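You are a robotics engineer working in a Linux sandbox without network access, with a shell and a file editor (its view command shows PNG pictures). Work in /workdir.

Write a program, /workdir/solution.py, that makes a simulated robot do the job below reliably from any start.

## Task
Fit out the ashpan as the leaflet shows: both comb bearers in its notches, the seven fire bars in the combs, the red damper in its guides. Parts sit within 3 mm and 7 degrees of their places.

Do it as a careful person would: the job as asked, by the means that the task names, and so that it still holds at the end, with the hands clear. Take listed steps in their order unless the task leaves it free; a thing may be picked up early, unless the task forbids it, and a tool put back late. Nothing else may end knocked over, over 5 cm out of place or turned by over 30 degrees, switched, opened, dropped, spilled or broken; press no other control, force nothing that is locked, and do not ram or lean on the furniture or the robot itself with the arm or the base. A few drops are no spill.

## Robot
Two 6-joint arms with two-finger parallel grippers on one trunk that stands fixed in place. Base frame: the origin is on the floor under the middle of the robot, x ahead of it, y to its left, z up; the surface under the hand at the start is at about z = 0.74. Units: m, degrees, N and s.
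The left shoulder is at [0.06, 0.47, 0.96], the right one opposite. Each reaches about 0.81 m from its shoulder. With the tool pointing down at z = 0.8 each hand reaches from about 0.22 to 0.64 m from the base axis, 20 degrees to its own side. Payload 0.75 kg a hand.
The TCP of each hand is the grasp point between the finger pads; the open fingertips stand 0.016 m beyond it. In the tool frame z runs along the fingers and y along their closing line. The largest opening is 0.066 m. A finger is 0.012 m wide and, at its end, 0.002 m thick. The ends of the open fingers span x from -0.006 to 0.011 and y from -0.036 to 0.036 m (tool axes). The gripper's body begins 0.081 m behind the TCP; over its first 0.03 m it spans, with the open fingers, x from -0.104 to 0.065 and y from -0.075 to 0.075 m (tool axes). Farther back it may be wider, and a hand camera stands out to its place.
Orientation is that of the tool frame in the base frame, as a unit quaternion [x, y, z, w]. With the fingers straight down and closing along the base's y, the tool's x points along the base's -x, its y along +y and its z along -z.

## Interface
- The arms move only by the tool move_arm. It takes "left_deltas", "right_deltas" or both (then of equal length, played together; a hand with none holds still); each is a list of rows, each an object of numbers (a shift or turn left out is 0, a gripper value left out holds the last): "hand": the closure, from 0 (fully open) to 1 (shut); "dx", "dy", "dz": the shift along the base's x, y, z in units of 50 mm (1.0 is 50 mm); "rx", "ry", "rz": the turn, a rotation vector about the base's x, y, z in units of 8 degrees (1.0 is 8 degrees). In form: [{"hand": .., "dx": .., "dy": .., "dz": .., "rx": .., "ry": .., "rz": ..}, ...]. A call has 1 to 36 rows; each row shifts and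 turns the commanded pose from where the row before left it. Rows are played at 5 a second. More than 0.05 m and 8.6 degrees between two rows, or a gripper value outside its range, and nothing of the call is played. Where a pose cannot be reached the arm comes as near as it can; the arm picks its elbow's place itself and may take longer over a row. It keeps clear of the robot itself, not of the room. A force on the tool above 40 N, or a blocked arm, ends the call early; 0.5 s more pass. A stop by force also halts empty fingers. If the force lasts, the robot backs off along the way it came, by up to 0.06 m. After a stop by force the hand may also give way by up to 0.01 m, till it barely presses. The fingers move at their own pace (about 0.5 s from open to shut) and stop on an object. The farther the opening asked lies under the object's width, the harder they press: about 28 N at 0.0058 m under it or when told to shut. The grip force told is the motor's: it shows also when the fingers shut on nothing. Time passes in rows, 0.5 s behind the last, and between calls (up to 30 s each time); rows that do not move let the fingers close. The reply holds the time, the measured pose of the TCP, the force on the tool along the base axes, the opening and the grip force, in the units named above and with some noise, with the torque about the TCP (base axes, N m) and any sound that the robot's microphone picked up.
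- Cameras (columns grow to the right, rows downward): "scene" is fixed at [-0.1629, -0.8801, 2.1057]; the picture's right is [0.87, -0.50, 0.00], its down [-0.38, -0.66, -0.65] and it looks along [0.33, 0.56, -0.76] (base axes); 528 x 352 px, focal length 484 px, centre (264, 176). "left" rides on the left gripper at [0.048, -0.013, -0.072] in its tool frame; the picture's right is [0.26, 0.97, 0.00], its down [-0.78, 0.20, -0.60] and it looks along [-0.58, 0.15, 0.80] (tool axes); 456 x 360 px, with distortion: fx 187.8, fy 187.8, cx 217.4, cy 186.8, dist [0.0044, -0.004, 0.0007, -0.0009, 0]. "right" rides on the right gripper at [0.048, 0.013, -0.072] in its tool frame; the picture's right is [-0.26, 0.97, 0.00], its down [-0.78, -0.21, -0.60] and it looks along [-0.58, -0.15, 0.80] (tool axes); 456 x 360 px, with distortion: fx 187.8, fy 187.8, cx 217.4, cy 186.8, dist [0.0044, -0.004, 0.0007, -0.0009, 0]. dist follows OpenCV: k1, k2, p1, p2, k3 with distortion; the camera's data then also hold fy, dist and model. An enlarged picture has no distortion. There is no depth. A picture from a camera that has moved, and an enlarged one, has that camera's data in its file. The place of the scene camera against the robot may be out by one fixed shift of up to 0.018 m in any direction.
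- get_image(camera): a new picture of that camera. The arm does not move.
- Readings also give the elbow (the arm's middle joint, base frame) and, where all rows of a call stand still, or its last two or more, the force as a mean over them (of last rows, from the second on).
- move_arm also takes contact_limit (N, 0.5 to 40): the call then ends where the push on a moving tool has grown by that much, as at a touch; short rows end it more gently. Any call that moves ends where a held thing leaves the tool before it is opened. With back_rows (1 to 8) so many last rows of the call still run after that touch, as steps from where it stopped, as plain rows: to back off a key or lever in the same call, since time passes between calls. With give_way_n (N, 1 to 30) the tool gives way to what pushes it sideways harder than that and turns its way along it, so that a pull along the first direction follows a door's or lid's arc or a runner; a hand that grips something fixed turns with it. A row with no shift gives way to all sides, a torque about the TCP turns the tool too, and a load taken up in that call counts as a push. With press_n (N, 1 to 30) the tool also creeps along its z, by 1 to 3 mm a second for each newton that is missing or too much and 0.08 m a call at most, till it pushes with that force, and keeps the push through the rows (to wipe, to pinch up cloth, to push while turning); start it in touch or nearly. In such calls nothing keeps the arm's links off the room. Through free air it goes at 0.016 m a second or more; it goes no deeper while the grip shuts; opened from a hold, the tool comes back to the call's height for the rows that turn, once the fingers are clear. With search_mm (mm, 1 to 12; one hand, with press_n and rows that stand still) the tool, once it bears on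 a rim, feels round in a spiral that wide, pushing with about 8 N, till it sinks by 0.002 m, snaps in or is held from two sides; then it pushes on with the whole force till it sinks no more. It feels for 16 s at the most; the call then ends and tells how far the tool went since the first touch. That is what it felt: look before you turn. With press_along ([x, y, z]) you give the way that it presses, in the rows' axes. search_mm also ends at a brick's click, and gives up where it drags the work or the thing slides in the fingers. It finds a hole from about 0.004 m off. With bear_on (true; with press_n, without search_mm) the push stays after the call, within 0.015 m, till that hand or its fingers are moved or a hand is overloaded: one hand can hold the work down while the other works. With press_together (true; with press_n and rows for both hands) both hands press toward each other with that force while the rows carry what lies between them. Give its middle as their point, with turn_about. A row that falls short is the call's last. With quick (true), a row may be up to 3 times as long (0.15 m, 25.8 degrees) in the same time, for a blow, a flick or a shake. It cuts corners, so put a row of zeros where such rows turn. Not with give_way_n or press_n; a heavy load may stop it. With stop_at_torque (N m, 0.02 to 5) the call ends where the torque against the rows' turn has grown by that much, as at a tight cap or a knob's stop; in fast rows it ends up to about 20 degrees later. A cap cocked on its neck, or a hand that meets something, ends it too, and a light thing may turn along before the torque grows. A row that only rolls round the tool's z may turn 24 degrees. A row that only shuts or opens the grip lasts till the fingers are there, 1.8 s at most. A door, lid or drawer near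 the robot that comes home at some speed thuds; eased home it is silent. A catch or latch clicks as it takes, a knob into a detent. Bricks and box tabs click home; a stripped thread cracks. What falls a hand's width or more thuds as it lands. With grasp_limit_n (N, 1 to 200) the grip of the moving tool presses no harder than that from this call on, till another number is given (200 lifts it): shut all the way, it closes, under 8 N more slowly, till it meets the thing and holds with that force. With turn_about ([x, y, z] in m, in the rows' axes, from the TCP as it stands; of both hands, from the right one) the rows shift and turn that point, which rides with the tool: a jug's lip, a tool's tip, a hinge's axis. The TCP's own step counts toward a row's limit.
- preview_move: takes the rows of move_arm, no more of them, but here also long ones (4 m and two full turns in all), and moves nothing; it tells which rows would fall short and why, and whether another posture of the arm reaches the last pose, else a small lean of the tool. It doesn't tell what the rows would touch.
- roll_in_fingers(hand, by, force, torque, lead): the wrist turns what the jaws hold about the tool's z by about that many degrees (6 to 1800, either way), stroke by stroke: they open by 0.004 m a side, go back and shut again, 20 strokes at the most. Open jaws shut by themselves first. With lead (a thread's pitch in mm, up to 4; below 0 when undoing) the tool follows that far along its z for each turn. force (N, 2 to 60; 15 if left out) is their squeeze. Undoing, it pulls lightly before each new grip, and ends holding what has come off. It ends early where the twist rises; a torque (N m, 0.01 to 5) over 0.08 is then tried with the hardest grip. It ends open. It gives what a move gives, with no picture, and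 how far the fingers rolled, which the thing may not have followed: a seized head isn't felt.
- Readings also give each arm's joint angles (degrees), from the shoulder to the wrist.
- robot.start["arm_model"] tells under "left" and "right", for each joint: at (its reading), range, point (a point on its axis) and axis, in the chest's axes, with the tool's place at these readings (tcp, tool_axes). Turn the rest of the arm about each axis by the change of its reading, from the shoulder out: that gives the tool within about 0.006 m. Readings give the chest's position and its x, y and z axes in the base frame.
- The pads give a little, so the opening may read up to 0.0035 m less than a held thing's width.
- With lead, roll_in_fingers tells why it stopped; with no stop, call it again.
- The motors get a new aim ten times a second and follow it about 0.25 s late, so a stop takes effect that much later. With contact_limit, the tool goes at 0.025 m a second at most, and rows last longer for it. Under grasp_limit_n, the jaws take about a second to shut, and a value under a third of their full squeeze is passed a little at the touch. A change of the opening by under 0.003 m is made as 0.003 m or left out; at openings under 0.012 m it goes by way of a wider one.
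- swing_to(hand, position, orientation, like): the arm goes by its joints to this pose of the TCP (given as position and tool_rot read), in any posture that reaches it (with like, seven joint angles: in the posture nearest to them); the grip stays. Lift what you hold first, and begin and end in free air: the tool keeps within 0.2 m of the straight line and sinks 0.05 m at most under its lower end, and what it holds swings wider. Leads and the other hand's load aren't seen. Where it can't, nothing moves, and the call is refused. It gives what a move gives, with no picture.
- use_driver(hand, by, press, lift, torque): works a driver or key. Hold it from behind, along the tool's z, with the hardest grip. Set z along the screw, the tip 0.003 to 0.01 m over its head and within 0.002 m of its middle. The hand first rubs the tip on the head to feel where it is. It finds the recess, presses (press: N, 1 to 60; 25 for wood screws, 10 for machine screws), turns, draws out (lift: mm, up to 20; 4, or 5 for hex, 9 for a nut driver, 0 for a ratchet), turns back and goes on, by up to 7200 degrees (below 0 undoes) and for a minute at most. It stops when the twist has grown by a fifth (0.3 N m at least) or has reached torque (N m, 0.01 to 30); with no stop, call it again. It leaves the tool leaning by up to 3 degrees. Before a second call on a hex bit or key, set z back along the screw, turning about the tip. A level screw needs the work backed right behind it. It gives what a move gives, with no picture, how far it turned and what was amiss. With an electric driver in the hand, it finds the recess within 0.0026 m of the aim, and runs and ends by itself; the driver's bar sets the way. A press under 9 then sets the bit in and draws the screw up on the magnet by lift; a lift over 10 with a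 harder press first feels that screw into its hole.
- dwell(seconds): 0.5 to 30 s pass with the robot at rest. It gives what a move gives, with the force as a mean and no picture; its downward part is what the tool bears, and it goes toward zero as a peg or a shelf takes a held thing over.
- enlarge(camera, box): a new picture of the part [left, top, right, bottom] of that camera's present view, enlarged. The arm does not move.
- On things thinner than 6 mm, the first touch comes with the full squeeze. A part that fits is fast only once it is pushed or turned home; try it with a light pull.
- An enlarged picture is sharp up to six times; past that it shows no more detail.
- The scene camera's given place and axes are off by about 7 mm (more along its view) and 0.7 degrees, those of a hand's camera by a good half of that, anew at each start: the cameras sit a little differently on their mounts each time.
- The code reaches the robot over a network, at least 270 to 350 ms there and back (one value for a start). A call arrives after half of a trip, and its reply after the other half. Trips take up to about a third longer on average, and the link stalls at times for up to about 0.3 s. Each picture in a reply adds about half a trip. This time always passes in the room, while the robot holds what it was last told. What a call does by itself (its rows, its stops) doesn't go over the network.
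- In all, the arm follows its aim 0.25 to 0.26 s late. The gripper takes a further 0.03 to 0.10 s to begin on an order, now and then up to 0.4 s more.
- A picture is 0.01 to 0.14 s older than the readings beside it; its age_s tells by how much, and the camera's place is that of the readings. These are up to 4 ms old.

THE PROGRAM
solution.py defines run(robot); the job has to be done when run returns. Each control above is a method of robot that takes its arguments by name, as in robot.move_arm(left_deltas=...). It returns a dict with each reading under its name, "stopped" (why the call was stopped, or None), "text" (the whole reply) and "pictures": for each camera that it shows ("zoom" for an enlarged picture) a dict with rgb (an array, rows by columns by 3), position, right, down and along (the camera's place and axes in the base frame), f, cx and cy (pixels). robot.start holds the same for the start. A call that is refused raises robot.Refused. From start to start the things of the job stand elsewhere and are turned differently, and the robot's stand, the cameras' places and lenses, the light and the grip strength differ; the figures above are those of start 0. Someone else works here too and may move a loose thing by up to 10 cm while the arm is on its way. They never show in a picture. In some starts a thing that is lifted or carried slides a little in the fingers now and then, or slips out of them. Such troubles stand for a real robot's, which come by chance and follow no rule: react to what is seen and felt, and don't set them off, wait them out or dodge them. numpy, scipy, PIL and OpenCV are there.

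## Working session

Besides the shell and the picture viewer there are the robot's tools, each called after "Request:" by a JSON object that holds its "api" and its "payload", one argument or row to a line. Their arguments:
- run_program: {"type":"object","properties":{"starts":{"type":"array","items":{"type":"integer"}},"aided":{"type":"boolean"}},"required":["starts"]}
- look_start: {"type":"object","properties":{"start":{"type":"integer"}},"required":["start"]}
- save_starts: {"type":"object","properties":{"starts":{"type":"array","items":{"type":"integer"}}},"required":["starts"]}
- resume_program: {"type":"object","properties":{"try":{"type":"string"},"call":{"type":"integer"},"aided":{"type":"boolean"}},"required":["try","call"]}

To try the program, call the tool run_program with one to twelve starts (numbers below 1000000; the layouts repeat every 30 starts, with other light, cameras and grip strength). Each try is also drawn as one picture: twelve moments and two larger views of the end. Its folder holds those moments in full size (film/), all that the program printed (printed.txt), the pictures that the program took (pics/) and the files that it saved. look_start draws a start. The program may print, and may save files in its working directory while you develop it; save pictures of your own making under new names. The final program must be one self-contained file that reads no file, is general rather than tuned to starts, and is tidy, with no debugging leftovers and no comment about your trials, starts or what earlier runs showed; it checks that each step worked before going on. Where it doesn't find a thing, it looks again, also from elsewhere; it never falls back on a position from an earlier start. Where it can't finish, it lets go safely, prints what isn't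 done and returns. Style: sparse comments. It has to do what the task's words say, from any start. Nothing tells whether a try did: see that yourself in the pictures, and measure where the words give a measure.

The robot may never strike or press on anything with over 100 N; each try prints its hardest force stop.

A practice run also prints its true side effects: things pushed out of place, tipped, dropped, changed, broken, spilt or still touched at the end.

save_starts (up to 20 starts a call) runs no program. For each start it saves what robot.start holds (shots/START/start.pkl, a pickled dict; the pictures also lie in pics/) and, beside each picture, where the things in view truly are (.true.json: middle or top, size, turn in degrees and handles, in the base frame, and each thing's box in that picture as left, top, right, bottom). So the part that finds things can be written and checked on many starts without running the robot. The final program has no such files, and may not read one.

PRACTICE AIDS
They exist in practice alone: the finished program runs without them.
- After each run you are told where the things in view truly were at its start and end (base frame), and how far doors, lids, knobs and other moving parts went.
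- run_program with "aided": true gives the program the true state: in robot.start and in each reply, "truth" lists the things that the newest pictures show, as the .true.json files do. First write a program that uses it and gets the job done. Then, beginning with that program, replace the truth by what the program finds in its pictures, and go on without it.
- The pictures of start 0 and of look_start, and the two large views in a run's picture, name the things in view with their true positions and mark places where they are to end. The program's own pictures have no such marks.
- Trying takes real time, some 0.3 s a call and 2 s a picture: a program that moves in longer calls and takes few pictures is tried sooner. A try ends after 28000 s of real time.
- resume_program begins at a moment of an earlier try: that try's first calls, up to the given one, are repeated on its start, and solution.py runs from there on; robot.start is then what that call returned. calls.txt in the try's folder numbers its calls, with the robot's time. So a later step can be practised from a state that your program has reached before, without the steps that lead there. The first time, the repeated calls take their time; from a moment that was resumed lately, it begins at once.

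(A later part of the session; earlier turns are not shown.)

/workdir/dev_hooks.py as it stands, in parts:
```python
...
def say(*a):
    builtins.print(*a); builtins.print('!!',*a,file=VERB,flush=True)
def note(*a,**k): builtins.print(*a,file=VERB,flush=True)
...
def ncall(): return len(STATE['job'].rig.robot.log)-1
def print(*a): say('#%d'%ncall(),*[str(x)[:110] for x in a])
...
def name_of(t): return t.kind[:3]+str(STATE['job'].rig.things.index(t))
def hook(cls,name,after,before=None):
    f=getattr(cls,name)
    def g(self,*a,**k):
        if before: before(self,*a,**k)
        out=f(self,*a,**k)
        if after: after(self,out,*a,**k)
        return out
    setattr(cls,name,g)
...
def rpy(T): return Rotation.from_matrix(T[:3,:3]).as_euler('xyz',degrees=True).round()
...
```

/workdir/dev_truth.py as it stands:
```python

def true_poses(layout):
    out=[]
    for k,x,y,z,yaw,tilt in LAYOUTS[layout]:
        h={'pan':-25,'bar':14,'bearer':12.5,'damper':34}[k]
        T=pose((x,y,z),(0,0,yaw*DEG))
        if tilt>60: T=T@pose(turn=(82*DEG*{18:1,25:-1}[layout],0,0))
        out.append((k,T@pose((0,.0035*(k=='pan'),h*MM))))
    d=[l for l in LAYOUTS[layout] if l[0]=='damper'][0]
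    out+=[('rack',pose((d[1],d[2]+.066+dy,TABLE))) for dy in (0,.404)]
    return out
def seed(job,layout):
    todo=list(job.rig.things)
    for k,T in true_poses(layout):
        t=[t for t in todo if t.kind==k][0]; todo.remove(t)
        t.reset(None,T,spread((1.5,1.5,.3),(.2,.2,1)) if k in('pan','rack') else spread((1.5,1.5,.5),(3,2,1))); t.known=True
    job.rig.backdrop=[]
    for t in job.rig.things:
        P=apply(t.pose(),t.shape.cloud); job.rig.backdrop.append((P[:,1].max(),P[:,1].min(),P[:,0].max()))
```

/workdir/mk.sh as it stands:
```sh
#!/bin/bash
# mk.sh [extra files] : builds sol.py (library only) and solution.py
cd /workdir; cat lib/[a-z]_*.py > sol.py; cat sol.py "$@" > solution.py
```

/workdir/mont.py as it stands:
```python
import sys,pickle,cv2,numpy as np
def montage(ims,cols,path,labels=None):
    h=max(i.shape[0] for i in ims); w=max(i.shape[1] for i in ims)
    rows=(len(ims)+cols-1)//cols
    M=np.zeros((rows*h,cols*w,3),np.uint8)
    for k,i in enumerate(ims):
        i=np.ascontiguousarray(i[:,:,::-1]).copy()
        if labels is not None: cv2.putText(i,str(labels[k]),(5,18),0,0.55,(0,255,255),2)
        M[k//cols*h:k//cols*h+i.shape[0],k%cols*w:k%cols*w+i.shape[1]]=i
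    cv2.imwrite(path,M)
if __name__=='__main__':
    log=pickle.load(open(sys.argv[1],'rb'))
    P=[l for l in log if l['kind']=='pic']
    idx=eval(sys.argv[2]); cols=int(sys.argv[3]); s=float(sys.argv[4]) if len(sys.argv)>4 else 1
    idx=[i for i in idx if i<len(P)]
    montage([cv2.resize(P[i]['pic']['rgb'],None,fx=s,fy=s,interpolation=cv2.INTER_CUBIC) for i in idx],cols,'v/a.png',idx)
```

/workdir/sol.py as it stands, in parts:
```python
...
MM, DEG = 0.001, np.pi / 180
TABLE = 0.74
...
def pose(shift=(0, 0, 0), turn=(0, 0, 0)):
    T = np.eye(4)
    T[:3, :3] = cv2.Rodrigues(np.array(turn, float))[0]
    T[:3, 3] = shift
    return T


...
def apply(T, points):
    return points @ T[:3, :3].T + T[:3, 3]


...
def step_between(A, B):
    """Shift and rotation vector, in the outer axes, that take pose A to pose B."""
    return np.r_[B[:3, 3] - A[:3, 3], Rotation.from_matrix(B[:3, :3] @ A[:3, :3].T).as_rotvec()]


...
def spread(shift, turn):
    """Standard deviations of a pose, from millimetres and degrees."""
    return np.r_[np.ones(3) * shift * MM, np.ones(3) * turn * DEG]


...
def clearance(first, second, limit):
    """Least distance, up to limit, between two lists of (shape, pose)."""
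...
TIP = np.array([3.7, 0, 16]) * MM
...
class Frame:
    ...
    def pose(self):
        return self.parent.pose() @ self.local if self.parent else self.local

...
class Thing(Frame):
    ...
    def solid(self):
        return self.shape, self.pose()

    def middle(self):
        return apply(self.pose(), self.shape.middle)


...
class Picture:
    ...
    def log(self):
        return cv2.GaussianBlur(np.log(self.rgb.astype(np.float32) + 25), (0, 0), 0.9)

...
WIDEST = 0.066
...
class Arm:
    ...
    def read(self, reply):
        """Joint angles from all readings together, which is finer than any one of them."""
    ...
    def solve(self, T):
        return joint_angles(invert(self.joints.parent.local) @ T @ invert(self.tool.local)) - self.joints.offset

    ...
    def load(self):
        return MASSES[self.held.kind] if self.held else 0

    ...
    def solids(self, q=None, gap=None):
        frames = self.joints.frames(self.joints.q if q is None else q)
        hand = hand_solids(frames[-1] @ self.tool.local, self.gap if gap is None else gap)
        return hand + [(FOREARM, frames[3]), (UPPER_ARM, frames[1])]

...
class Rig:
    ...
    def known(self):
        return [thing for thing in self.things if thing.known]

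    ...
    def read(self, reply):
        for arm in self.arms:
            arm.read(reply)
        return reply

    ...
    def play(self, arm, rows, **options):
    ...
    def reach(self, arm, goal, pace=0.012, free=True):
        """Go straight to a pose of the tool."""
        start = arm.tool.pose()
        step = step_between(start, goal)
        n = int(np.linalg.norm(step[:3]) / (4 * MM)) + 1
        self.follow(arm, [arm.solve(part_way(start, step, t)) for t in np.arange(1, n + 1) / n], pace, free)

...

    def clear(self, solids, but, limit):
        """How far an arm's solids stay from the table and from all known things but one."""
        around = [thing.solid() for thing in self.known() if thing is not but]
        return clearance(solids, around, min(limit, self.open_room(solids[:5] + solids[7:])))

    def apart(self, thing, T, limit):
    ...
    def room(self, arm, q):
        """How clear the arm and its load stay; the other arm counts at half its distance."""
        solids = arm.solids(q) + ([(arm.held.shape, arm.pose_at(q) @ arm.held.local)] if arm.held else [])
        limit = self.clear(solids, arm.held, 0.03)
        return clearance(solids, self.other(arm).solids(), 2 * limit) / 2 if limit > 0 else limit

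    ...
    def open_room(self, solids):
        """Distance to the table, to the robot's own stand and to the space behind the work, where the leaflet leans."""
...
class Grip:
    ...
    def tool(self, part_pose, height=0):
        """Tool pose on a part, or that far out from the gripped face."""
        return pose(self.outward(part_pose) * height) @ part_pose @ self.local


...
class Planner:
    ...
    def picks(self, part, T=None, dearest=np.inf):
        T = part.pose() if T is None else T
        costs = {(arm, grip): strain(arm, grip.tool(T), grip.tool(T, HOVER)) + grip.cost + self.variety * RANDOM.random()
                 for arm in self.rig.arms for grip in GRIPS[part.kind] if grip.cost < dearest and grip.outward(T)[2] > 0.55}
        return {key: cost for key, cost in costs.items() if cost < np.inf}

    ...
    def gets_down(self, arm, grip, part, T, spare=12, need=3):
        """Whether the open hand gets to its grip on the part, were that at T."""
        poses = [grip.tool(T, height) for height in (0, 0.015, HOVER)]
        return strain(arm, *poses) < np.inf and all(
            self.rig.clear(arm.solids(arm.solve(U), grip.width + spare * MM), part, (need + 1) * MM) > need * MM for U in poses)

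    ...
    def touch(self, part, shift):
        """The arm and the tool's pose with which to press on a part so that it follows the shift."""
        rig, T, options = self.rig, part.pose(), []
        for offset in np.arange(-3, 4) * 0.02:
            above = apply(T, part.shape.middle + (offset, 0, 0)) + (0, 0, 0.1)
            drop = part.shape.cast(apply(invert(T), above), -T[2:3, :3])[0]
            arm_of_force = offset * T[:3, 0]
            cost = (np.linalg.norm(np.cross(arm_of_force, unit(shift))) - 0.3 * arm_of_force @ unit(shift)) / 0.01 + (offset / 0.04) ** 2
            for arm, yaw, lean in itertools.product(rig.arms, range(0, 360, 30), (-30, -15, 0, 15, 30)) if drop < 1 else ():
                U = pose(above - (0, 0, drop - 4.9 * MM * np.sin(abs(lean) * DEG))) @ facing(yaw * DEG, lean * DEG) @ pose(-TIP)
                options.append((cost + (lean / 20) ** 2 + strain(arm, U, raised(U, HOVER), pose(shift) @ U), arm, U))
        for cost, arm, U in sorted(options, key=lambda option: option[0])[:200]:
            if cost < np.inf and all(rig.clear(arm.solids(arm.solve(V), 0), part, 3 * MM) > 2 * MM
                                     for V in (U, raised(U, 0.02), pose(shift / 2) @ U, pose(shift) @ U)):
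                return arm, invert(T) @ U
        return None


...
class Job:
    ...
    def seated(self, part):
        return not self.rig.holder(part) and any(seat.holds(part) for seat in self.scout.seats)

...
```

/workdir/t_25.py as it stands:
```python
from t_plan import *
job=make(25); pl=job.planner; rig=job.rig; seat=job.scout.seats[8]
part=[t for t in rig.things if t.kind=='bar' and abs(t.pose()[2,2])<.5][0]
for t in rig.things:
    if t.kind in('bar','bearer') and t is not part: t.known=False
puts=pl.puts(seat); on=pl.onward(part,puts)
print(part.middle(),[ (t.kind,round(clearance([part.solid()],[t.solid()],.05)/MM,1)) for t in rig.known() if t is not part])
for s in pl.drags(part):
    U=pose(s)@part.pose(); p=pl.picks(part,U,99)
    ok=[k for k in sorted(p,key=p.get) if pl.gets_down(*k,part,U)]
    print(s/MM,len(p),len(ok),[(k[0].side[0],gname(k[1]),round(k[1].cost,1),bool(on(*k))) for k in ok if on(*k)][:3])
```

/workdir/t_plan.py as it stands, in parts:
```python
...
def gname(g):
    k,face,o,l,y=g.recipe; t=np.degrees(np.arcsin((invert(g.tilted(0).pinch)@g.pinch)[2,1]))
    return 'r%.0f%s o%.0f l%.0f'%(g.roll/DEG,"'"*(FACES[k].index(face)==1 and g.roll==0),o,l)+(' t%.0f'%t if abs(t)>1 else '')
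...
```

```bash
cd /workdir && cat >> t_25.py <<'E'
U=pose((-.072,0,0))@part.pose(); p=pl.picks(part,U,99); print(apply(U,part.shape.cloud).min(0),apply(U,part.shape.cloud).max(0))
for arm,g in sorted(p,key=p.get)[:70]:
    T=g.tool(U); S=arm.solids(arm.solve(T),g.width+.012)
    if on(arm,g): print(arm.side[0],gname(g),round(g.cost,1),[(t.kind,round(c/MM,1)) for t in rig.known() if t is not part and (c:=clearance(S,[t.solid()],.005))<.005],round(rig.open_room(S[:5])/MM,1),round(rig.open_room(S[:2])/MM,1))
E
sed -i 's/^for s in pl.drags(part):/for s in []:/' t_25.py; python t_25.py; grep -n "25" layouts.py | head -2 | cut -c1-600
```

```text
[ 0.37 -0.11  0.74] [('pan', np.float64(7.3)), ('rack', np.float64(-0.2)), ('rack', 50.0), ('damper', 50.0)]
[ 0.22 -0.13  0.74] [ 0.39 -0.1   0.75]
r r82 o0 l15 0.0 [('pan', np.float64(-11.0)), ('rack', np.float64(0.3))] 2.7 2.7
r r82 o0 l28 0.1 [('pan', np.float64(-11.8)), ('rack', np.float64(-2.5))] 2.7 2.7
r r82 o0 l15 0.0 [] -21.4 2.7
r r82 o0 l28 0.1 [] -20.5 2.7
r r82 o0 l-15 1.0 [('pan', np.float64(-7.7)), ('rack', np.float64(4.2))] 2.7 2.7
r r82 o0 l-15 1.0 [] 2.7 2.7
r r82 o0 l40 1.2 [('pan', np.float64(-10.0)), ('rack', np.float64(-5.9))] 2.7 2.7
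r r82 o0 l-28 1.9 [('pan', np.float64(-11.8)), ('rack', np.float64(-1.2))] 2.7 2.7
r r82 o0 l40 1.2 [] -3.9 2.7
r r82 o-14 l15 2.4 [('pan', np.float64(-9.9)), ('rack', np.float64(-4.0))] 2.7 2.7
r r82 o0 l-28 1.9 [] 2.2 2.7
r r82 o-14 l15 2.4 [] -21.4 2.7
r r82 o-14 l28 2.5 [('pan', np.float64(-6.4)), ('rack', np.float64(-4.0))] 2.7 2.7
r r82 o-14 l0 2.7 [('pan', np.float64(-9.3)), ('rack', np.float64(-2.8))] 2.7 2.7
r r82 o14 l0 2.7 [] 2.7 2.7
r r82 o14 l0 2.7 [('pan', np.float64(-6.6)), ('rack', np.float64(-2.2))] 2.7 2.7
r r82 o-14 l0 2.7 [] -10.3 2.7
r r82 o-14 l28 2.5 [] -20.5 2.7
r r82 o14 l-15 3.4 [('pan', np.float64(-9.9)), ('rack', np.float64(-4.0))] 2.7 2.7
r r82 o14 l-15 3.4 [] 2.7 2.7
r r82 o-14 l40 3.6 [('pan', np.float64(-2.6)), ('rack', np.float64(-4.1))] 2.7 2.7
r r82 o0 l-40 3.8 [('pan', np.float64(-11.3)), ('rack', np.float64(-4.0))] 2.7 2.7
r r82 o14 l-28 4.3 [('pan', np.float64(-7.9)), ('rack', np.float64(-4.0))] 2.7 2.7
r r82 o-14 l40 3.6 [] -6.5 2.7
r r82 o0 l-40 3.8 [] 2.7 2.7
r r82 o14 l-28 4.3 [] -11.8 2.7
r r82 o14 l-40 6.2 [('pan', np.float64(-2.0)), ('rack', np.float64(-4.1))] 2.7 2.7
r r82 o-24 l15 7.1 [('pan', np.float64(-6.8)), ('rack', np.float64(-4.2))] 2.7 2.7
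r r82 o14 l-40 6.2 [] -0.8 2.7
r r82 o-24 l15 7.1 [] -21.4 2.7
r r82 o-24 l0 7.4 [('pan', np.float64(-9.3)), ('rack', np.float64(-4.2))] 2.7 2.7
r r82 o24 l0 7.4 [] 2.7 2.7
r r82 o-24 l28 7.2 [('pan', np.float64(-2.2)), ('rack', np.float64(-4.1))] 2.7 2.7
r r82 o24 l0 7.4 [('pan', np.float64(-9.3)), ('rack', np.float64(-4.1))] 2.7 2.7
r r82 o-24 l0 7.4 [] -10.3 2.7
r r82 o-24 l28 7.2 [] -20.5 2.7
r r82 o-24 l-15 8.1 [] 2.7 2.7
r r82 o24 l-15 8.1 [('pan', np.float64(-7.3)), ('rack', np.float64(-4.2))] 2.7 2.7
r r82 o-24 l-15 8.1 [('pan', np.float64(-6.4)), ('rack', np.float64(-3.8))] 2.7 2.7
r r82 o24 l-15 8.1 [] -2.5 2.7
r r82 o-24 l40 8.3 [('pan', np.float64(-3.3)), ('rack', np.float64(-3.2))] 2.7 2.7
r r82 o24 l-28 9.0 [('pan', np.float64(-2.3)), ('rack', np.float64(-4.1))] 2.7 2.7
r r82 o-24 l40 8.3 [] -16.5 2.7
r r82 o24 l-28 9.0 [] -16.1 2.7
r r82 o24 l-40 10.9 [('pan', np.float64(-2.7)), ('rack', np.float64(-3.8))] 2.7 2.7
r r82 o24 l-40 10.9 [] -10.8 2.7
1:LAYOUTS=[[('pan', 0.384, 0.011, 0.765, -97.0, 0), ('bearer', 0.395, -0.207, 0.775, 0.0, 0), ('bearer', 0.395, -0.24, 0.775, 0.0, 0), ('bar', 0.395, 0.263, 0.764, 0.0, 0), ('bar', 0.395, 0.23, 0.764, 0.0, 0), ('bar', 0.395, 0.197, 0.764, 0.0, 0), ('bar', 0.31, 0.365, 0.754, 143.0, 2), ('bar', 0.395, 0.131, 0.764, 0.0, 0), ('bar', 0.395, -0.141, 0.764, 0.0, 0), ('bar', 0.395, -0.174, 0.764, 0.0, 0), ('damper', 0.395, -0.273, 0.782, 0.0, 0)], [('pan', 0.36, 0.028, 0.765, -83.0, 0), ('bearer', 0.345, -0.157, 0.775, 0.0, 0), ('bearer', 0.345, -0.19, 0.775, 0.0, 0), ('bar', 0.213, 0.371, 0.754, -7
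```

```bash
cd /workdir && python - <<'E'
def sub(f,a,b):
    s=open('lib/'+f).read(); assert s.count(a)==1,(f,a,s.count(a))
    open('lib/'+f,'w').write(s.replace(a,b))
sub('e_route.py','''    def clear(self, solids, but, limit):
        """How far an arm's solids stay from the table and from all known things but one."""
        around = [thing.solid() for thing in self.known() if thing is not but]
        return clearance(solids, around, min(limit, self.open_room(solids[:5] + solids[7:])))
''','''    def around(self, but):
        return [thing.solid() for thing in self.known() if thing is not but]

    def clear(self, arm, T, gap, but, need):
        """Whether the arm, with its tool at T, keeps off the furniture and that far from all things but one."""
        solids = arm.solids(arm.solve(T), gap)
        return self.open_room(solids[:5]) > 1.5 * MM and clearance(solids, self.around(but), need + MM) > need
''')
sub('e_route.py','''        limit = self.clear(solids, arm.held, 0.03)
''','''        limit = clearance(solids, self.around(arm.held), min(0.03, self.open_room(solids[:5] + solids[7:])))
''')
sub('g_plan.py','''            self.rig.clear(arm.solids(arm.solve(U), grip.width + spare * MM), part, (need + 1) * MM) > need * MM for U in poses)''',
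'''            self.rig.clear(arm, U, grip.width + spare * MM, part, need * MM) for U in poses)''')
sub('g_plan.py','''all(rig.clear(arm.solids(arm.solve(V), 0), part, 3 * MM) > 2 * MM
''','''all(rig.clear(arm, V, 0, part, 2 * MM)
''')
E
./mk.sh; python t_plan.py "[25,18]"; grep -n "rig.clear\|self.clear" sol.py
```

```text
25 18s r o-21 l28 | r o0 l15 | r o0 l15 | l o15 l28 | l o0 l28 | l o0 l15 | l o0 l15 | l o0 l15 | DRAG r at [-60.    -4.08 -13.43] by [-55.97   1.95   0.  ] 6s | r r82 o14 l-15 => o-15 l28 | r o-8 l28
18 10s PULL l o-48 l28 sw90 [-43.  12.  18.] 5s | r o0 l28 | r o-32 l28 | r o0 l28 | l o0 l28 | l o0 l28 | l o0 l28 | l o0 l28 | l r-82 o24 l0 => o-15 l40 -table(0.31 0.16)-> l o0 l28 | r o0 l15 -table(0.31 -0.12)-> l o0 l40 | r o0 l28
1206:            self.rig.clear(arm, U, grip.width + spare * MM, part, need * MM) for U in poses)
1346:            if cost < np.inf and all(rig.clear(arm, V, 0, part, 2 * MM)
```

```bash
cd /workdir && cat > devlog.py <<'E'


import pickle, time, traceback, os
np.set_printoptions(precision=2, suppress=True, linewidth=200)
STREAM = open('stream.pkl', 'wb')
class Notes:
    def append(s, n): pickle.dump(('note', n), STREAM); STREAM.flush()
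NOTES = Notes()
class Spy:
    def __init__(s, robot):
        s.r, s.start, s.Refused, s.log = robot, robot.start, robot.Refused, []
        s.keep(('start', {}, robot.start))
    def keep(s, e):
        pickle.dump(('log', e), STREAM); STREAM.flush()
        s.log.append((e[0], None, {k: v for k, v in e[2].items() if k not in ('pictures', 'text')} if isinstance(e[2], dict) else e[2]))
    def __getattr__(s, name):
        def call(**k):
            try: out = getattr(s.r, name)(**k)
            except s.r.Refused as e:
                s.keep((name, k, ('refused', str(e)))); print('REFUSED', name, e); raise
            keep = dict(out)
            if out.get('pictures'):
                keep['pictures'] = {c: {**p, 'rgb': cv2.imencode('.png', p['rgb'], [cv2.IMWRITE_PNG_COMPRESSION, 1])[1].tobytes()} for c, p in out['pictures'].items()}
            s.keep((name, k, keep)); return out
        return call
_run = run
def run(robot):
    try: _run(Spy(robot))
    except Exception: traceback.print_exc()
E
cat > merge.py <<'E'
import glob,pickle,os
for f in glob.glob('/workdir/runs/*/stream.pkl'):
    out={'log':[],'note':[]}
    with open(f,'rb') as s:
        try:
            while True: k,e=pickle.load(s); out[k].append(e)
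        except Exception: pass
    pickle.dump((out['log'],out['note']),open(f.replace('stream','log'),'wb')); os.remove(f)
E
cat >> dev_hooks.py <<'E'
hook(Handler,'pull_pan',lambda h,o,arm,grip,goal: note('  pulled; off goal',step_between(goal,h.pan.pose())/spread(1,1)),
     lambda h,arm,grip,goal: say('PULL #%d'%ncall(),arm.side,gname(grip),(step_between(h.pan.pose(),goal)/spread(1,1))[[0,1,5]]))
hook(Handler,'drag',None,lambda h,arm,part,touch,shift: say('DRAG #%d'%ncall(),name_of(part),arm.side,(part.middle()/MM).round(),rpy(part.pose()),'at',(apply(touch,TIP)/MM).round(),'by',(shift/MM).round()))
hook(Job,'take_stock',lambda j,o: note('  stock',' '.join('%s %s %s'%(name_of(t),(t.middle()/MM).round(),rpy(t.pose())) for t in j.rig.known() if j.spot is not None and not j.seated(t) and np.linalg.norm((t.middle()-j.spot)[:2])<.1)))
import os,re
START=int((re.findall(r'start(\d+)',os.getcwd()) or [-1])[-1]); note('cwd',os.getcwd())
if 100<=START<400:
    Job.MOST_SETBACKS=12
    DICE=np.random.default_rng(START); DROPPED=[]
    def sabotage(h,o,arm,part,grip,gap):
        if part not in DROPPED and len(DROPPED)<5 and part.middle()[2]<TABLE+.12 and DICE.random()<{'bar':.5,'bearer':.7,'damper':1}[part.kind] and (part.kind!='bar' or len(DROPPED)<4):
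            DROPPED.append(part); T=arm.tool.pose()
            off=np.r_[DICE.normal(size=2)*(4,3.5)*MM,-DICE.uniform(0,.015)]; turn=DICE.normal(size=3)*(4,5,1.5)*DEG
            say('DROP #%d'%ncall(),name_of(part),(off/MM).round(),(turn/DEG).round())
            h.rig.reach(arm,pose(T[:3,3]+off,turn)@pose(-T[:3,3])@T)
            h.rig.play(arm,[{'hand':1-(arm.gap+.008)/WIDEST},{},{},{},{'hand':1},{},{}])
    hook(Handler,'take',sabotage)
E
sed -i "s/^    k,face,o,l,y=g.recipe; t=\(.*\)$/    k,face,o,l,y=g.recipe; t=\1/; s/\"'\"\*(FACES\[k\].index(face)==1 and g.roll==0)/\"'\"*face.cost/" dev_hooks.py t_plan.py && ./mk.sh dev_hooks.py devlog.py && cd /tmp && python -c "
import sys; sys.path.insert(0,'/workdir'); import solution,resource; print(resource.getrusage(0).ru_maxrss)"
```

```text
105180
```

Request:
{"api": "run_program", "payload": {
  "starts": [8,18,25,11,121,125,127,132]
}}

```text
start 8: the program ran to its end; ended at 884 s after 464 calls; force stops 0; side effects: none; picture: runs/022_start8/film.png
truly, at the start (base frame, m): ashpan middle [0.556, 0.036, 0.765], turned 68.0 degrees; comb bearer middle [0.516, -0.25, 0.752], turned -5.0 degrees; comb bearer middle [0.445, -0.19, 0.775], turned 0.0 degrees; fire bar middle [0.445, 0.313, 0.764], turned 0.0 degrees; fire bar middle [0.639, 0.36, 0.754], turned 20.0 degrees; fire bar middle [0.445, 0.247, 0.764], turned 0.0 degrees; fire bar middle [0.445, 0.214, 0.764], turned 0.0 degrees; fire bar middle [0.445, 0.181, 0.764], turned 0.0 degrees; fire bar middle [0.326, 0.031, 0.754], turned -87.0 degrees; fire bar middle [0.445, -0.124, 0.764], turned 0.0 degrees; damper slide middle [0.445, -0.223, 0.782], turned 0.0 degrees
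truly, at the end (base frame, m): ashpan middle [0.517, 0.041, 0.765], turned 64.0 degrees; comb bearer middle [0.456, 0.07, 0.782], turned -116.0 degrees; comb bearer middle [0.572, 0.013, 0.782], turned 64.0 degrees; fire bar middle [0.505, 0.022, 0.788], turned 154.0 degrees; fire bar middle [0.514, 0.041, 0.788], turned -26.0 degrees; fire bar middle [0.486, -0.016, 0.788], turned 154.0 degrees; fire bar middle [0.495, 0.003, 0.788], turned 154.0 degrees; fire bar middle [0.523, 0.06, 0.788], turned -26.0 degrees; fire bar middle [0.385, 0.002, 0.754], turned -108.0 degrees; fire bar middle [0.533, 0.079, 0.788], turned 154.0 degrees; damper slide middle [0.445, -0.223, 0.782], turned 0.0 degrees; scrap tray middle [0.625, 0.62, 0.754], turned -90.0 degrees
PULL #65 left r0 o36 l15 [-43.   0.  -6.]
PULL #87 left r0 o24 l28 [-2.97 -7.57 -2.65]
#283 Looking again: a move was stopped: stopped in row 5 (left hand): the held thing left the tool; the commanded pose is now the 
#363 Looking again: a move was stopped: stopped in row 5 (left hand): the held thing left the tool; the commanded pose is now the 
#434 Looking again: a move was stopped: stopped in row 7 (left hand): the held thing left the tool; the commanded pose is now the 
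#461 Looking again: the fingers do not get down beside a bar
#464 Not done: fire bar 7, damper

start 18: the program ran to its end; ended at 844 s after 457 calls; force stops 0; side effects: none; picture: runs/022_start18/film.png
truly, at the start (base frame, m): ashpan middle [0.576, -0.008, 0.765], turned 5.0 degrees; comb bearer middle [0.445, -0.207, 0.775], turned 0.0 degrees; comb bearer middle [0.445, -0.24, 0.775], turned 0.0 degrees; fire bar middle [0.377, 0.294, 0.744], turned 179.0 degrees; fire bar middle [0.445, 0.23, 0.764], turned 0.0 degrees; fire bar middle [0.445, 0.197, 0.764], turned 0.0 degrees; fire bar middle [0.445, 0.164, 0.764], turned 0.0 degrees; fire bar middle [0.445, 0.131, 0.764], turned 0.0 degrees; fire bar middle [0.445, -0.141, 0.764], turned 0.0 degrees; fire bar middle [0.445, -0.174, 0.764], turned 0.0 degrees; damper slide middle [0.445, -0.273, 0.782], turned 0.0 degrees
truly, at the end (base frame, m): ashpan middle [0.535, 0.003, 0.765], turned 27.0 degrees; comb bearer middle [0.563, -0.052, 0.782], turned -153.0 degrees; comb bearer middle [0.503, 0.063, 0.782], turned 27.0 degrees; fire bar middle [0.57, 0.024, 0.788], turned -63.0 degrees; fire bar middle [0.514, -0.005, 0.788], turned -63.0 degrees; fire bar middle [0.532, 0.006, 0.788], turned -63.0 degrees; fire bar middle [0.496, -0.015, 0.788], turned -63.0 degrees; fire bar middle [0.551, 0.014, 0.788], turned -63.0 degrees; fire bar middle [0.477, -0.023, 0.788], turned 117.0 degrees; fire bar middle [0.589, 0.034, 0.788], turned -63.0 degrees; damper slide middle [0.577, -0.076, 0.778], turned -153.0 degrees; scrap tray middle [0.625, 0.57, 0.754], turned -90.0 degrees
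PULL #62 left r0 o-48 l28 [-43.  12.  24.]
#197 Looking again: a move was stopped: stopped in row 6 (left hand): the held thing left the tool; the commanded pose is now the 
#426 Looking again: damper does not sit right
#457 All parts are in their places.

start 25: the program ran to its end; ended at 957 s after 489 calls; force stops 0; side effects: none; picture: runs/022_start25/film.png
truly, at the start (base frame, m): ashpan middle [0.412, -0.001, 0.765], turned 96.0 degrees; comb bearer middle [0.395, -0.207, 0.775], turned 0.0 degrees; comb bearer middle [0.395, -0.24, 0.775], turned 0.0 degrees; fire bar middle [0.436, 0.368, 0.754], turned 173.0 degrees; fire bar middle [0.395, 0.23, 0.764], turned 0.0 degrees; fire bar middle [0.395, 0.197, 0.764], turned 0.0 degrees; fire bar middle [0.395, 0.164, 0.764], turned 0.0 degrees; fire bar middle [0.395, 0.131, 0.764], turned 0.0 degrees; fire bar middle [0.373, -0.113, 0.744], turned 1.0 degrees; fire bar middle [0.395, -0.174, 0.764], turned 0.0 degrees; damper slide middle [0.395, -0.273, 0.782], turned 0.0 degrees; firegrate leaflet middle [0.706, 0.077, 0.873], turned -101.0 degrees
truly, at the end (base frame, m): ashpan middle [0.423, 0.027, 0.765], turned 90.0 degrees; comb bearer middle [0.354, 0.029, 0.782], turned -90.0 degrees; comb bearer middle [0.484, 0.025, 0.782], turned -90.0 degrees; fire bar middle [0.42, 0.069, 0.788], turned -1.0 degrees; fire bar middle [0.419, 0.048, 0.788], turned 179.0 degrees; fire bar middle [0.419, 0.027, 0.788], turned 179.0 degrees; fire bar middle [0.419, 0.006, 0.788], turned 179.0 degrees; fire bar middle [0.418, -0.015, 0.788], turned -1.0 degrees; fire bar middle [0.272, -0.029, 0.744], turned -69.0 degrees; fire bar middle [0.42, -0.036, 0.788], turned 179.0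 degrees; damper slide middle [0.395, -0.273, 0.782], turned 0.0 degrees; scrap tray middle [0.575, 0.57, 0.754], turned -90.0 degrees
DRAG #286 bar5 right [ 378. -121.  744.] [-83.  -0.   1.] at [-60.  -4. -13.] by [-48.   2.   0.]
DRAG #320 bar5 right [ 359. -116.  744.] [ 82.   0. 179.] at [ 20.   5. -13.] by [-32.   2.   0.]
#367 Looking again: a bar is not where it was expected
#437 Looking again: a bar is not where it was expected
#456 Looking again: a move was stopped: stopped in row 13 (right hand): the held thing left the tool; the commanded pose is now th
#487 Looking again: a move was stopped: stopped in row 7 (right hand): the held thing left the tool; the commanded pose is now the
#489 Not done: fire bar 7, damper

start 11: the program ran to its end; ended at 627 s after 368 calls; force stops 0; side effects: none; picture: runs/022_start11/film.png
truly, at the start (base frame, m): ashpan middle [0.501, 0.043, 0.765], turned -79.0 degrees; comb bearer middle [0.525, -0.252, 0.752], turned 175.0 degrees; comb bearer middle [0.445, -0.19, 0.775], turned 0.0 degrees; fire bar middle [0.445, 0.313, 0.764], turned 0.0 degrees; fire bar middle [0.445, 0.28, 0.764], turned 0.0 degrees; fire bar middle [0.385, 0.406, 0.754], turned 5.0 degrees; fire bar middle [0.445, 0.214, 0.764], turned 0.0 degrees; fire bar middle [0.445, 0.181, 0.764], turned 0.0 degrees; fire bar middle [0.445, -0.091, 0.764], turned 0.0 degrees; fire bar middle [0.445, -0.124, 0.764], turned 0.0 degrees; damper slide middle [0.445, -0.223, 0.782], turned 0.0 degrees
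truly, at the end (base frame, m): ashpan middle [0.501, 0.043, 0.765], turned -79.0 degrees; comb bearer middle [0.569, 0.057, 0.782], turned -79.0 degrees; comb bearer middle [0.441, 0.032, 0.782], turned 101.0 degrees; fire bar middle [0.506, 0.044, 0.788], turned -169.0 degrees; fire bar middle [0.501, 0.065, 0.788], turned -169.0 degrees; fire bar middle [0.51, 0.024, 0.788], turned -169.0 degrees; fire bar middle [0.493, 0.106, 0.788], turned -169.0 degrees; fire bar middle [0.497, 0.086, 0.788], turned -169.0 degrees; fire bar middle [0.517, -0.017, 0.788], turned 11.0 degrees; fire bar middle [0.514, 0.004, 0.788], turned 11.0 degrees; damper slide middle [0.414, 0.027, 0.778], turned -79.0 degrees; scrap tray middle [0.625, 0.62, 0.754], turned -90.0 degrees
#368 All parts are in their places.

start 121: the program ran to its end; ended at 1051 s after 574 calls; force stops 0; side effects: none; picture: runs/022_start121/film.png
truly, at the start (base frame, m): ashpan middle [0.36, 0.028, 0.765], turned -83.0 degrees; comb bearer middle [0.345, -0.157, 0.775], turned 0.0 degrees; comb bearer middle [0.345, -0.19, 0.775], turned 0.0 degrees; fire bar middle [0.213, 0.371, 0.754], turned -74.0 degrees; fire bar middle [0.345, 0.28, 0.764], turned 0.0 degrees; fire bar middle [0.345, 0.247, 0.764], turned 0.0 degrees; fire bar middle [0.345, 0.214, 0.764], turned 0.0 degrees; fire bar middle [0.345, 0.181, 0.764], turned 0.0 degrees; fire bar middle [0.345, -0.091, 0.764], turned 0.0 degrees; fire bar middle [0.345, -0.124, 0.764], turned 0.0 degrees; damper slide middle [0.345, -0.223, 0.782], turned 0.0 degrees; firegrate leaflet middle [0.706, 0.151, 0.873], turned -91.0 degrees
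truly, at the end (base frame, m): ashpan middle [0.36, 0.028, 0.765], turned -83.0 degrees; comb bearer middle [0.428, 0.037, 0.782], turned -83.0 degrees; comb bearer middle [0.299, 0.022, 0.782], turned 97.0 degrees; fire bar middle [0.366, 0.009, 0.788], turned -173.0 degrees; fire bar middle [0.364, 0.03, 0.788], turned -173.0 degrees; fire bar middle [0.361, 0.051, 0.788], turned -173.0 degrees; fire bar middle [0.358, 0.072, 0.788], turned -173.0 degrees; fire bar middle [0.356, 0.092, 0.788], turned -173.0 degrees; fire bar middle [0.368, -0.012, 0.788], turned 7.0 degrees; fire bar middle [0.371, -0.033, 0.788], turned -173.0 degrees; damper slide middle [0.271, 0.018, 0.778], turned 97.0 degrees; scrap tray middle [0.525, 0.62, 0.754], turned -90.0 degrees; firegrate leaflet middle [0.706, 0.151, 0.873], turned -91.0 degrees
DROP #86 bea3 [-2.  1. -9.] [6. 3. 1.]
#88 Looking again: a part has slipped from the fingers
DROP #116 bea4 [  9.  -1. -12.] [ 3. -8. -1.]
#118 Looking again: a part has slipped from the fingers
DROP #346 bar9 [  4.  -0. -10.] [-2. -8. -1.]
#348 Looking again: a part has slipped from the fingers
DROP #474 dam12 [ 3. -3. -9.] [-2.  0.  0.]
#476 Looking again: a part has slipped from the fingers
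#531 Looking again: damper does not sit right
#574 All parts are in their places.

start 125: the program ran to its end; ended at 931 s after 537 calls; force stops 0; side effects: none; picture: runs/022_start125/film.png
truly, at the start (base frame, m): ashpan middle [0.345, 0.003, 0.765], turned -7.0 degrees; comb bearer middle [0.345, -0.207, 0.775], turned 0.0 degrees; comb bearer middle [0.345, -0.24, 0.775], turned 0.0 degrees; fire bar middle [0.351, 0.318, 0.754], turned 42.0 degrees; fire bar middle [0.345, 0.23, 0.764], turned 0.0 degrees; fire bar middle [0.345, 0.197, 0.764], turned 0.0 degrees; fire bar middle [0.345, 0.164, 0.764], turned 0.0 degrees; fire bar middle [0.345, 0.131, 0.764], turned 0.0 degrees; fire bar middle [0.345, -0.141, 0.764], turned 0.0 degrees; fire bar middle [0.345, -0.174, 0.764], turned 0.0 degrees; damper slide middle [0.345, -0.273, 0.782], turned 0.0 degrees; firegrate leaflet middle [0.699, 0.006, 0.873], turned -103.0 degrees
truly, at the end (base frame, m): ashpan middle [0.345, 0.003, 0.765], turned -7.0 degrees; comb bearer middle [0.336, -0.057, 0.782], turned 173.0 degrees; comb bearer middle [0.352, 0.072, 0.782], turned -7.0 degrees; fire bar middle [0.364, 0.005, 0.788], turned 83.0 degrees; fire bar middle [0.323, 0.009, 0.788], turned 83.0 degrees; fire bar middle [0.302, 0.013, 0.788], turned 83.0 degrees; fire bar middle [0.281, 0.016, 0.788], turned 83.0 degrees; fire bar middle [0.344, 0.009, 0.788], turned 83.0 degrees; fire bar middle [0.407, 0.001, 0.788], turned -97.0 degrees; fire bar middle [0.386, 0.003, 0.788], turned -97.0 degrees; damper slide middle [0.333, -0.085, 0.778], turned 173.0 degrees; scrap tray middle [0.525, 0.57, 0.754], turned -90.0 degrees
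DROP #113 bea4 [-1. -1. -2.] [-2. -3. -2.]
#115 Looking again: a part has slipped from the fingers
DRAG #127 bea4 right [ 345. -237.  773.] [ 64.   0. 180.] at [-20.   4. -11.] by [48.  2.  0.]
DROP #196 bar11 [ -4.  -7. -11.] [-5.  2. -0.]
#198 Looking again: a part has slipped from the fingers
DROP #220 bar10 [ -1.   0. -10.] [-1. -0.  2.]
#222 Looking again: a part has slipped from the fingers
DROP #244 bar5 [-5.  3. -0.] [ 2. -9. -2.]
#246 Looking again: a part has slipped from the fingers
DROP #467 dam12 [ -1.   6. -11.] [1. 4. 1.]
#469 Looking again: a part has slipped from the fingers
#537 All parts are in their places.

start 127: the program ran to its end; ended at 1924 s after 1009 calls; force stops 0; side effects: fg damper on the floor; picture: runs/022_start127/film.png
truly, at the start (base frame, m): ashpan middle [0.38, -0.011, 0.765], turned -171.0 degrees; comb bearer middle [0.395, -0.207, 0.775], turned 0.0 degrees; comb bearer middle [0.395, -0.24, 0.775], turned 0.0 degrees; fire bar middle [0.392, 0.298, 0.754], turned 179.0 degrees; fire bar middle [0.368, 0.368, 0.754], turned 30.0 degrees; fire bar middle [0.395, 0.197, 0.764], turned 0.0 degrees; fire bar middle [0.395, 0.164, 0.764], turned 0.0 degrees; fire bar middle [0.395, 0.131, 0.764], turned 0.0 degrees; fire bar middle [0.395, -0.141, 0.764], turned 0.0 degrees; fire bar middle [0.395, -0.174, 0.764], turned 0.0 degrees; damper slide middle [0.395, -0.273, 0.782], turned 0.0 degrees; firegrate leaflet middle [0.685, -0.06, 0.873], turned -90.0 degrees
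truly, at the end (base frame, m): ashpan middle [0.38, -0.011, 0.765], turned -171.0 degrees; comb bearer middle [0.37, 0.049, 0.782], turned -171.0 degrees; comb bearer middle [0.391, -0.078, 0.782], turned 9.0 degrees; fire bar middle [0.443, -0.004, 0.788], turned -80.0 degrees; fire bar middle [0.422, -0.008, 0.788], turned 100.0 degrees; fire bar middle [0.402, -0.011, 0.788], turned 100.0 degrees; fire bar middle [0.381, -0.014, 0.788], turned 100.0 degrees; fire bar middle [0.36, -0.017, 0.788], turned -80.0 degrees; fire bar middle [0.339, -0.02, 0.788], turned -80.0 degrees; fire bar middle [0.318, -0.025, 0.788], turned -81.0 degrees; scrap tray middle [0.575, 0.57, 0.754], turned -90.0 degrees
DROP #87 bea4 [ -7.   2. -14.] [-7.  8.  2.]
#89 Looking again: a part has slipped from the fingers
#189 Looking again: no bearer is in sight
#265 Looking again: no bearer is in sight
DRAG #339 bea4 right [ 391. -238.  770.] [ 57.  -2. 176.] at [ 20.   4. -10.] by [-40.   5.   0.]
DROP #423 bar10 [-3.  2. -3.] [-1.  4.  0.]
#425 Looking again: a part has slipped from the fingers
DROP #479 bar11 [-5.  3. -5.] [-0.  6.  2.]
#481 Looking again: a part has slipped from the fingers
DROP #566 bar8 [ -4.   3. -12.] [ 3.  3. -1.]
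#568 Looking again: a part has slipped from the fingers
#628 Looking again: a move was stopped: stopped in row 5 (left hand): the held thing left the tool; the commanded pose is now the 
DROP #743 dam12 [ -4.  -6. -10.] [4. 2. 2.]
#745 Looking again: a part has slipped from the fingers
#813 Looking again: no damper is in sight
#878 Looking again: no damper is in sight
#943 Looking again: no damper is in sight
#1008 Looking again: no damper is in sight
#1009 Not done: damper

start 132: the program ran to its end; ended at 1265 s after 696 calls; force stops 0; side effects: none; picture: runs/022_start132/film.png
truly, at the start (base frame, m): ashpan middle [0.358, -0.007, 0.765], turned -80.0 degrees; comb bearer middle [0.395, -0.207, 0.775], turned 0.0 degrees; comb bearer middle [0.395, -0.24, 0.775], turned 0.0 degrees; fire bar middle [0.445, 0.338, 0.754], turned 113.0 degrees; fire bar middle [0.395, 0.23, 0.764], turned 0.0 degrees; fire bar middle [0.395, 0.197, 0.764], turned 0.0 degrees; fire bar middle [0.395, 0.164, 0.764], turned 0.0 degrees; fire bar middle [0.395, 0.131, 0.764], turned 0.0 degrees; fire bar middle [0.395, -0.141, 0.764], turned 0.0 degrees; fire bar middle [0.395, -0.174, 0.764], turned 0.0 degrees; damper slide middle [0.395, -0.273, 0.782], turned 0.0 degrees; firegrate leaflet middle [0.702, -0.022, 0.873], turned -107.0 degrees
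truly, at the end (base frame, m): ashpan middle [0.358, -0.007, 0.765], turned -80.0 degrees; comb bearer middle [0.426, 0.004, 0.782], turned -80.0 degrees; comb bearer middle [0.297, -0.017, 0.782], turned -80.0 degrees; fire bar middle [0.372, -0.068, 0.788], turned 10.0 degrees; fire bar middle [0.368, -0.048, 0.788], turned -171.0 degrees; fire bar middle [0.365, -0.027, 0.788], turned -171.0 degrees; fire bar middle [0.36, -0.006, 0.788], turned -171.0 degrees; fire bar middle [0.352, 0.057, 0.788], turned 9.0 degrees; fire bar middle [0.356, 0.036, 0.788], turned -171.0 degrees; fire bar middle [0.357, 0.015, 0.788], turned -171.0 degrees; damper slide middle [0.396, -0.274, 0.782], turned 0.0 degrees; scrap tray middle [0.575, 0.57, 0.754], turned -90.0 degrees
DROP #86 bea3 [  1.  -6. -13.] [ 5. -6.  1.]
#88 Looking again: a part has slipped from the fingers
#108 Looking again: a move was stopped: stopped in row 5 (right hand): the held thing left the tool; the commanded pose is now the
#152 Looking again: a move was stopped: stopped in row 5 (right hand): the held thing left the tool; the commanded pose is now the
DRAG #164 bea3 right [ 408. -200.  773.] [-90.   0.   3.] at [ -0.  -4. -12.] by [ -7. -14.   0.]
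DRAG #186 bea3 right [ 409. -205.  772.] [  58.   -0. -180.] at [-20.   4. -10.] by [64.  4.  0.]
DROP #288 bar10 [-7. -2. -3.] [ -2. -10.  -2.]
#290 Looking again: a part has slipped from the fingers
DROP #341 bar11 [ -6.  -0. -11.] [ 5.  2. -0.]
#343 Looking again: a part has slipped from the fingers
DROP #390 bar9 [ 0. -1. -3.] [ 2. -2. -1.]
#392 Looking again: a part has slipped from the fingers
#413 Looking again: a move was stopped: stopped in row 5 (left hand): the held thing left the tool; the commanded pose is now the 
DRAG #506 bar9 left [445. 337. 744.] [-77.  -0. -61.] at [-20.  -4. -13.] by [-54.  98.   0.]
#572 Looking again: something is in the way of the bar
#593 Looking again: a bar is not where it was expected
#655 Looking again: the fingers do not get down beside a damper
#672 Looking again: the fingers do not get down beside a damper
#693 Looking again: the fingers do not get down beside a damper
#696 Not done: damper
```

```bash
cd /workdir && ls && cat merge.py ex.sh ov.py state.py mk.sh && wc -l lib/*.py
```

```text
an1.py
an2.py
an3.py
an4.py
an5.py
an6.py
an7.py
ba2.pkl
cal1.pkl
cal1.py
cal2.py
chk1.py
dev_ba.py
dev_ba2.py
dev_ba3.py
dev_cad.py
dev_hooks.py
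dev_rect.py
dev_truth.py
devlog.py
ex.sh
fing1.py
fing2.py
hand_ov.py
layouts.py
lib
merge.py
mk.sh
mkstates.py
mktruth.py
mont.py
old020
old021_lib
old022_lib
old_j_job.py
ov.py
pics
plot.py
replay.py
runs
shots
sol.py
solution.py
src
st
start0
state.py
t_25.py
t_col.py
t_cover.py
t_ekf.py
t_far.py
t_find.py
t_find2.py
t_find3.py
t_map.py
t_pan.py
t_plan.py
t_put.py
t_s11.py
t_shift.py
t_table.py
t_why.py
tools_layouts.py
v
verbose.txt
x_first.py
x_second.py
x_servo.py
x_servo2.py
x_servo3.py
x_servo4.py
x_stock.py
x_survey.py
x_zoom.py
import glob,pickle,os
for f in glob.glob('/workdir/runs/*/stream.pkl'):
    out={'log':[],'note':[]}
    with open(f,'rb') as s:
        try:
            while True: k,e=pickle.load(s); out[k].append(e)
        except Exception: pass
    pickle.dump((out['log'],out['note']),open(f.replace('stream','log'),'wb')); os.remove(f)
#!/bin/bash
# ex.sh RUN FROM TO : verbose lines between call numbers, compact
python - "$@" <<'P'
import sys,re
run,a,b=sys.argv[1],int(sys.argv[2]),int(sys.argv[3]); n=0; full=len(sys.argv)>4
for l in open(f'/workdir/runs/{run}/verbose.txt'):
    m=re.search(r'#(\d+)',l)
    if m: n=int(m.group(1))
    if a<=n<=b and (full or (' look ' not in l and 'held off' not in l)): print(re.sub(r' +',' ',l.rstrip())[:200])
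P
import sys,pickle,cv2,glob,numpy as np
from mont import montage
log,N=pickle.load(open(glob.glob(f'runs/{sys.argv[1]}/log.pkl')[0],'rb'))
L={n[1]:n for n in N if n[0]=='look'}; want=eval(sys.argv[2])
L=[L[k] for k in want if k in L][:12]
montage([cv2.imdecode(np.frombuffer(n[2],np.uint8),1)[:,:,::-1] for n in L],3 if len(L)<=9 else 4,'v/a.png',[n[1] for n in L])
"""state.py RUN CALL... : replay a run with its own program, export the belief just before these calls"""
import sys,os,pickle,types,numpy as np,cv2,tempfile
def export(job):
    B=job.rig.belief; idx={id(f):i for i,f in enumerate(B.frames)}
    return dict(P=B.P.copy(),frames=[(None if f.local is None else f.local.copy(),idx.get(id(f.parent)),getattr(f,'known',None),getattr(f,'offset',None),getattr(f,'q',None)) for f in B.frames],
      backdrop=list(job.rig.backdrop),spot=job.spot,arms=[(a.gap,idx.get(id(a.held)),a.held and a.grip.recipe,a.lag.gain.copy(),a.bias.copy()) for a in job.rig.arms],start=job.rig.robot.start)
def load(run,call,S):
    d=pickle.load(open(f'/workdir/st/{run}_{call}.pkl','rb'))
    class R: start=d['start']
    job=S.Job(R); B=job.rig.belief; B.P=d['P']
    for f,(local,parent,known,offset,q) in zip(B.frames,d['frames']):
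        f.local,f.parent=local,None if parent is None else B.frames[parent]
        if known is not None: f.known=known
        if offset is not None: f.offset,f.q=offset,q
    job.rig.backdrop,job.spot,job.calibrated=d['backdrop'],d['spot'],True
    for a,(gap,held,recipe,gain,bias) in zip(job.rig.arms,d['arms']):
        a.gap,a.lag.gain,a.bias=gap,gain,bias
        if held is not None: a.held=B.frames[held]; a.grip=S.Grip(*recipe).moved(S.invert(a.held.local))
    return job
if __name__=='__main__':
    run,calls=sys.argv[1],[int(c) for c in sys.argv[2:]]
    src=open(f'/workdir/runs/{run}/solution.py').read().split('\nimport builtins')[0]
    S=types.ModuleType('S'); exec(src,S.__dict__)
    log,_=pickle.load(open(f'/workdir/runs/{run}/log.pkl','rb'))
    def picture(p,i,c):
        return {**p,'rgb':cv2.imdecode(np.frombuffer(p['rgb'],np.uint8),1)}
    class Done(BaseException): pass
    class Seq:
        class Refused(Exception): pass
        start=log[0][2]; i=0
        def __getattr__(s,name):
            def call(**k):
                s.i+=1
                if s.i in calls: pickle.dump(export(job),open(f'/workdir/st/{run}_{s.i}.pkl','wb')); print('saved',s.i)
                if s.i>=max(calls): raise Done
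                n,_,r=log[s.i]; assert n==name,(s.i,n,name)
                if isinstance(r,tuple): raise s.Refused(r[1])
                return {**r,'pictures':{c:picture(p,s.i,c) for c,p in r['pictures'].items()}} if r.get('pictures') else r
            return call
    job=S.Job(Seq())
    try: job.work(); job.finish()
    except Done: pass
#!/bin/bash
# mk.sh [extra files] : builds sol.py (library only) and solution.py
cd /workdir; cat lib/[a-z]_*.py > sol.py; cat sol.py "$@" > solution.py
  217 lib/a_geom.py
  252 lib/b_belief.py
  179 lib/c_arm.py
  130 lib/d_rig.py
   73 lib/e_route.py
  217 lib/f_find.py
  281 lib/g_plan.py
  184 lib/h_scout.py
  352 lib/j_job.py
 1885 total
```

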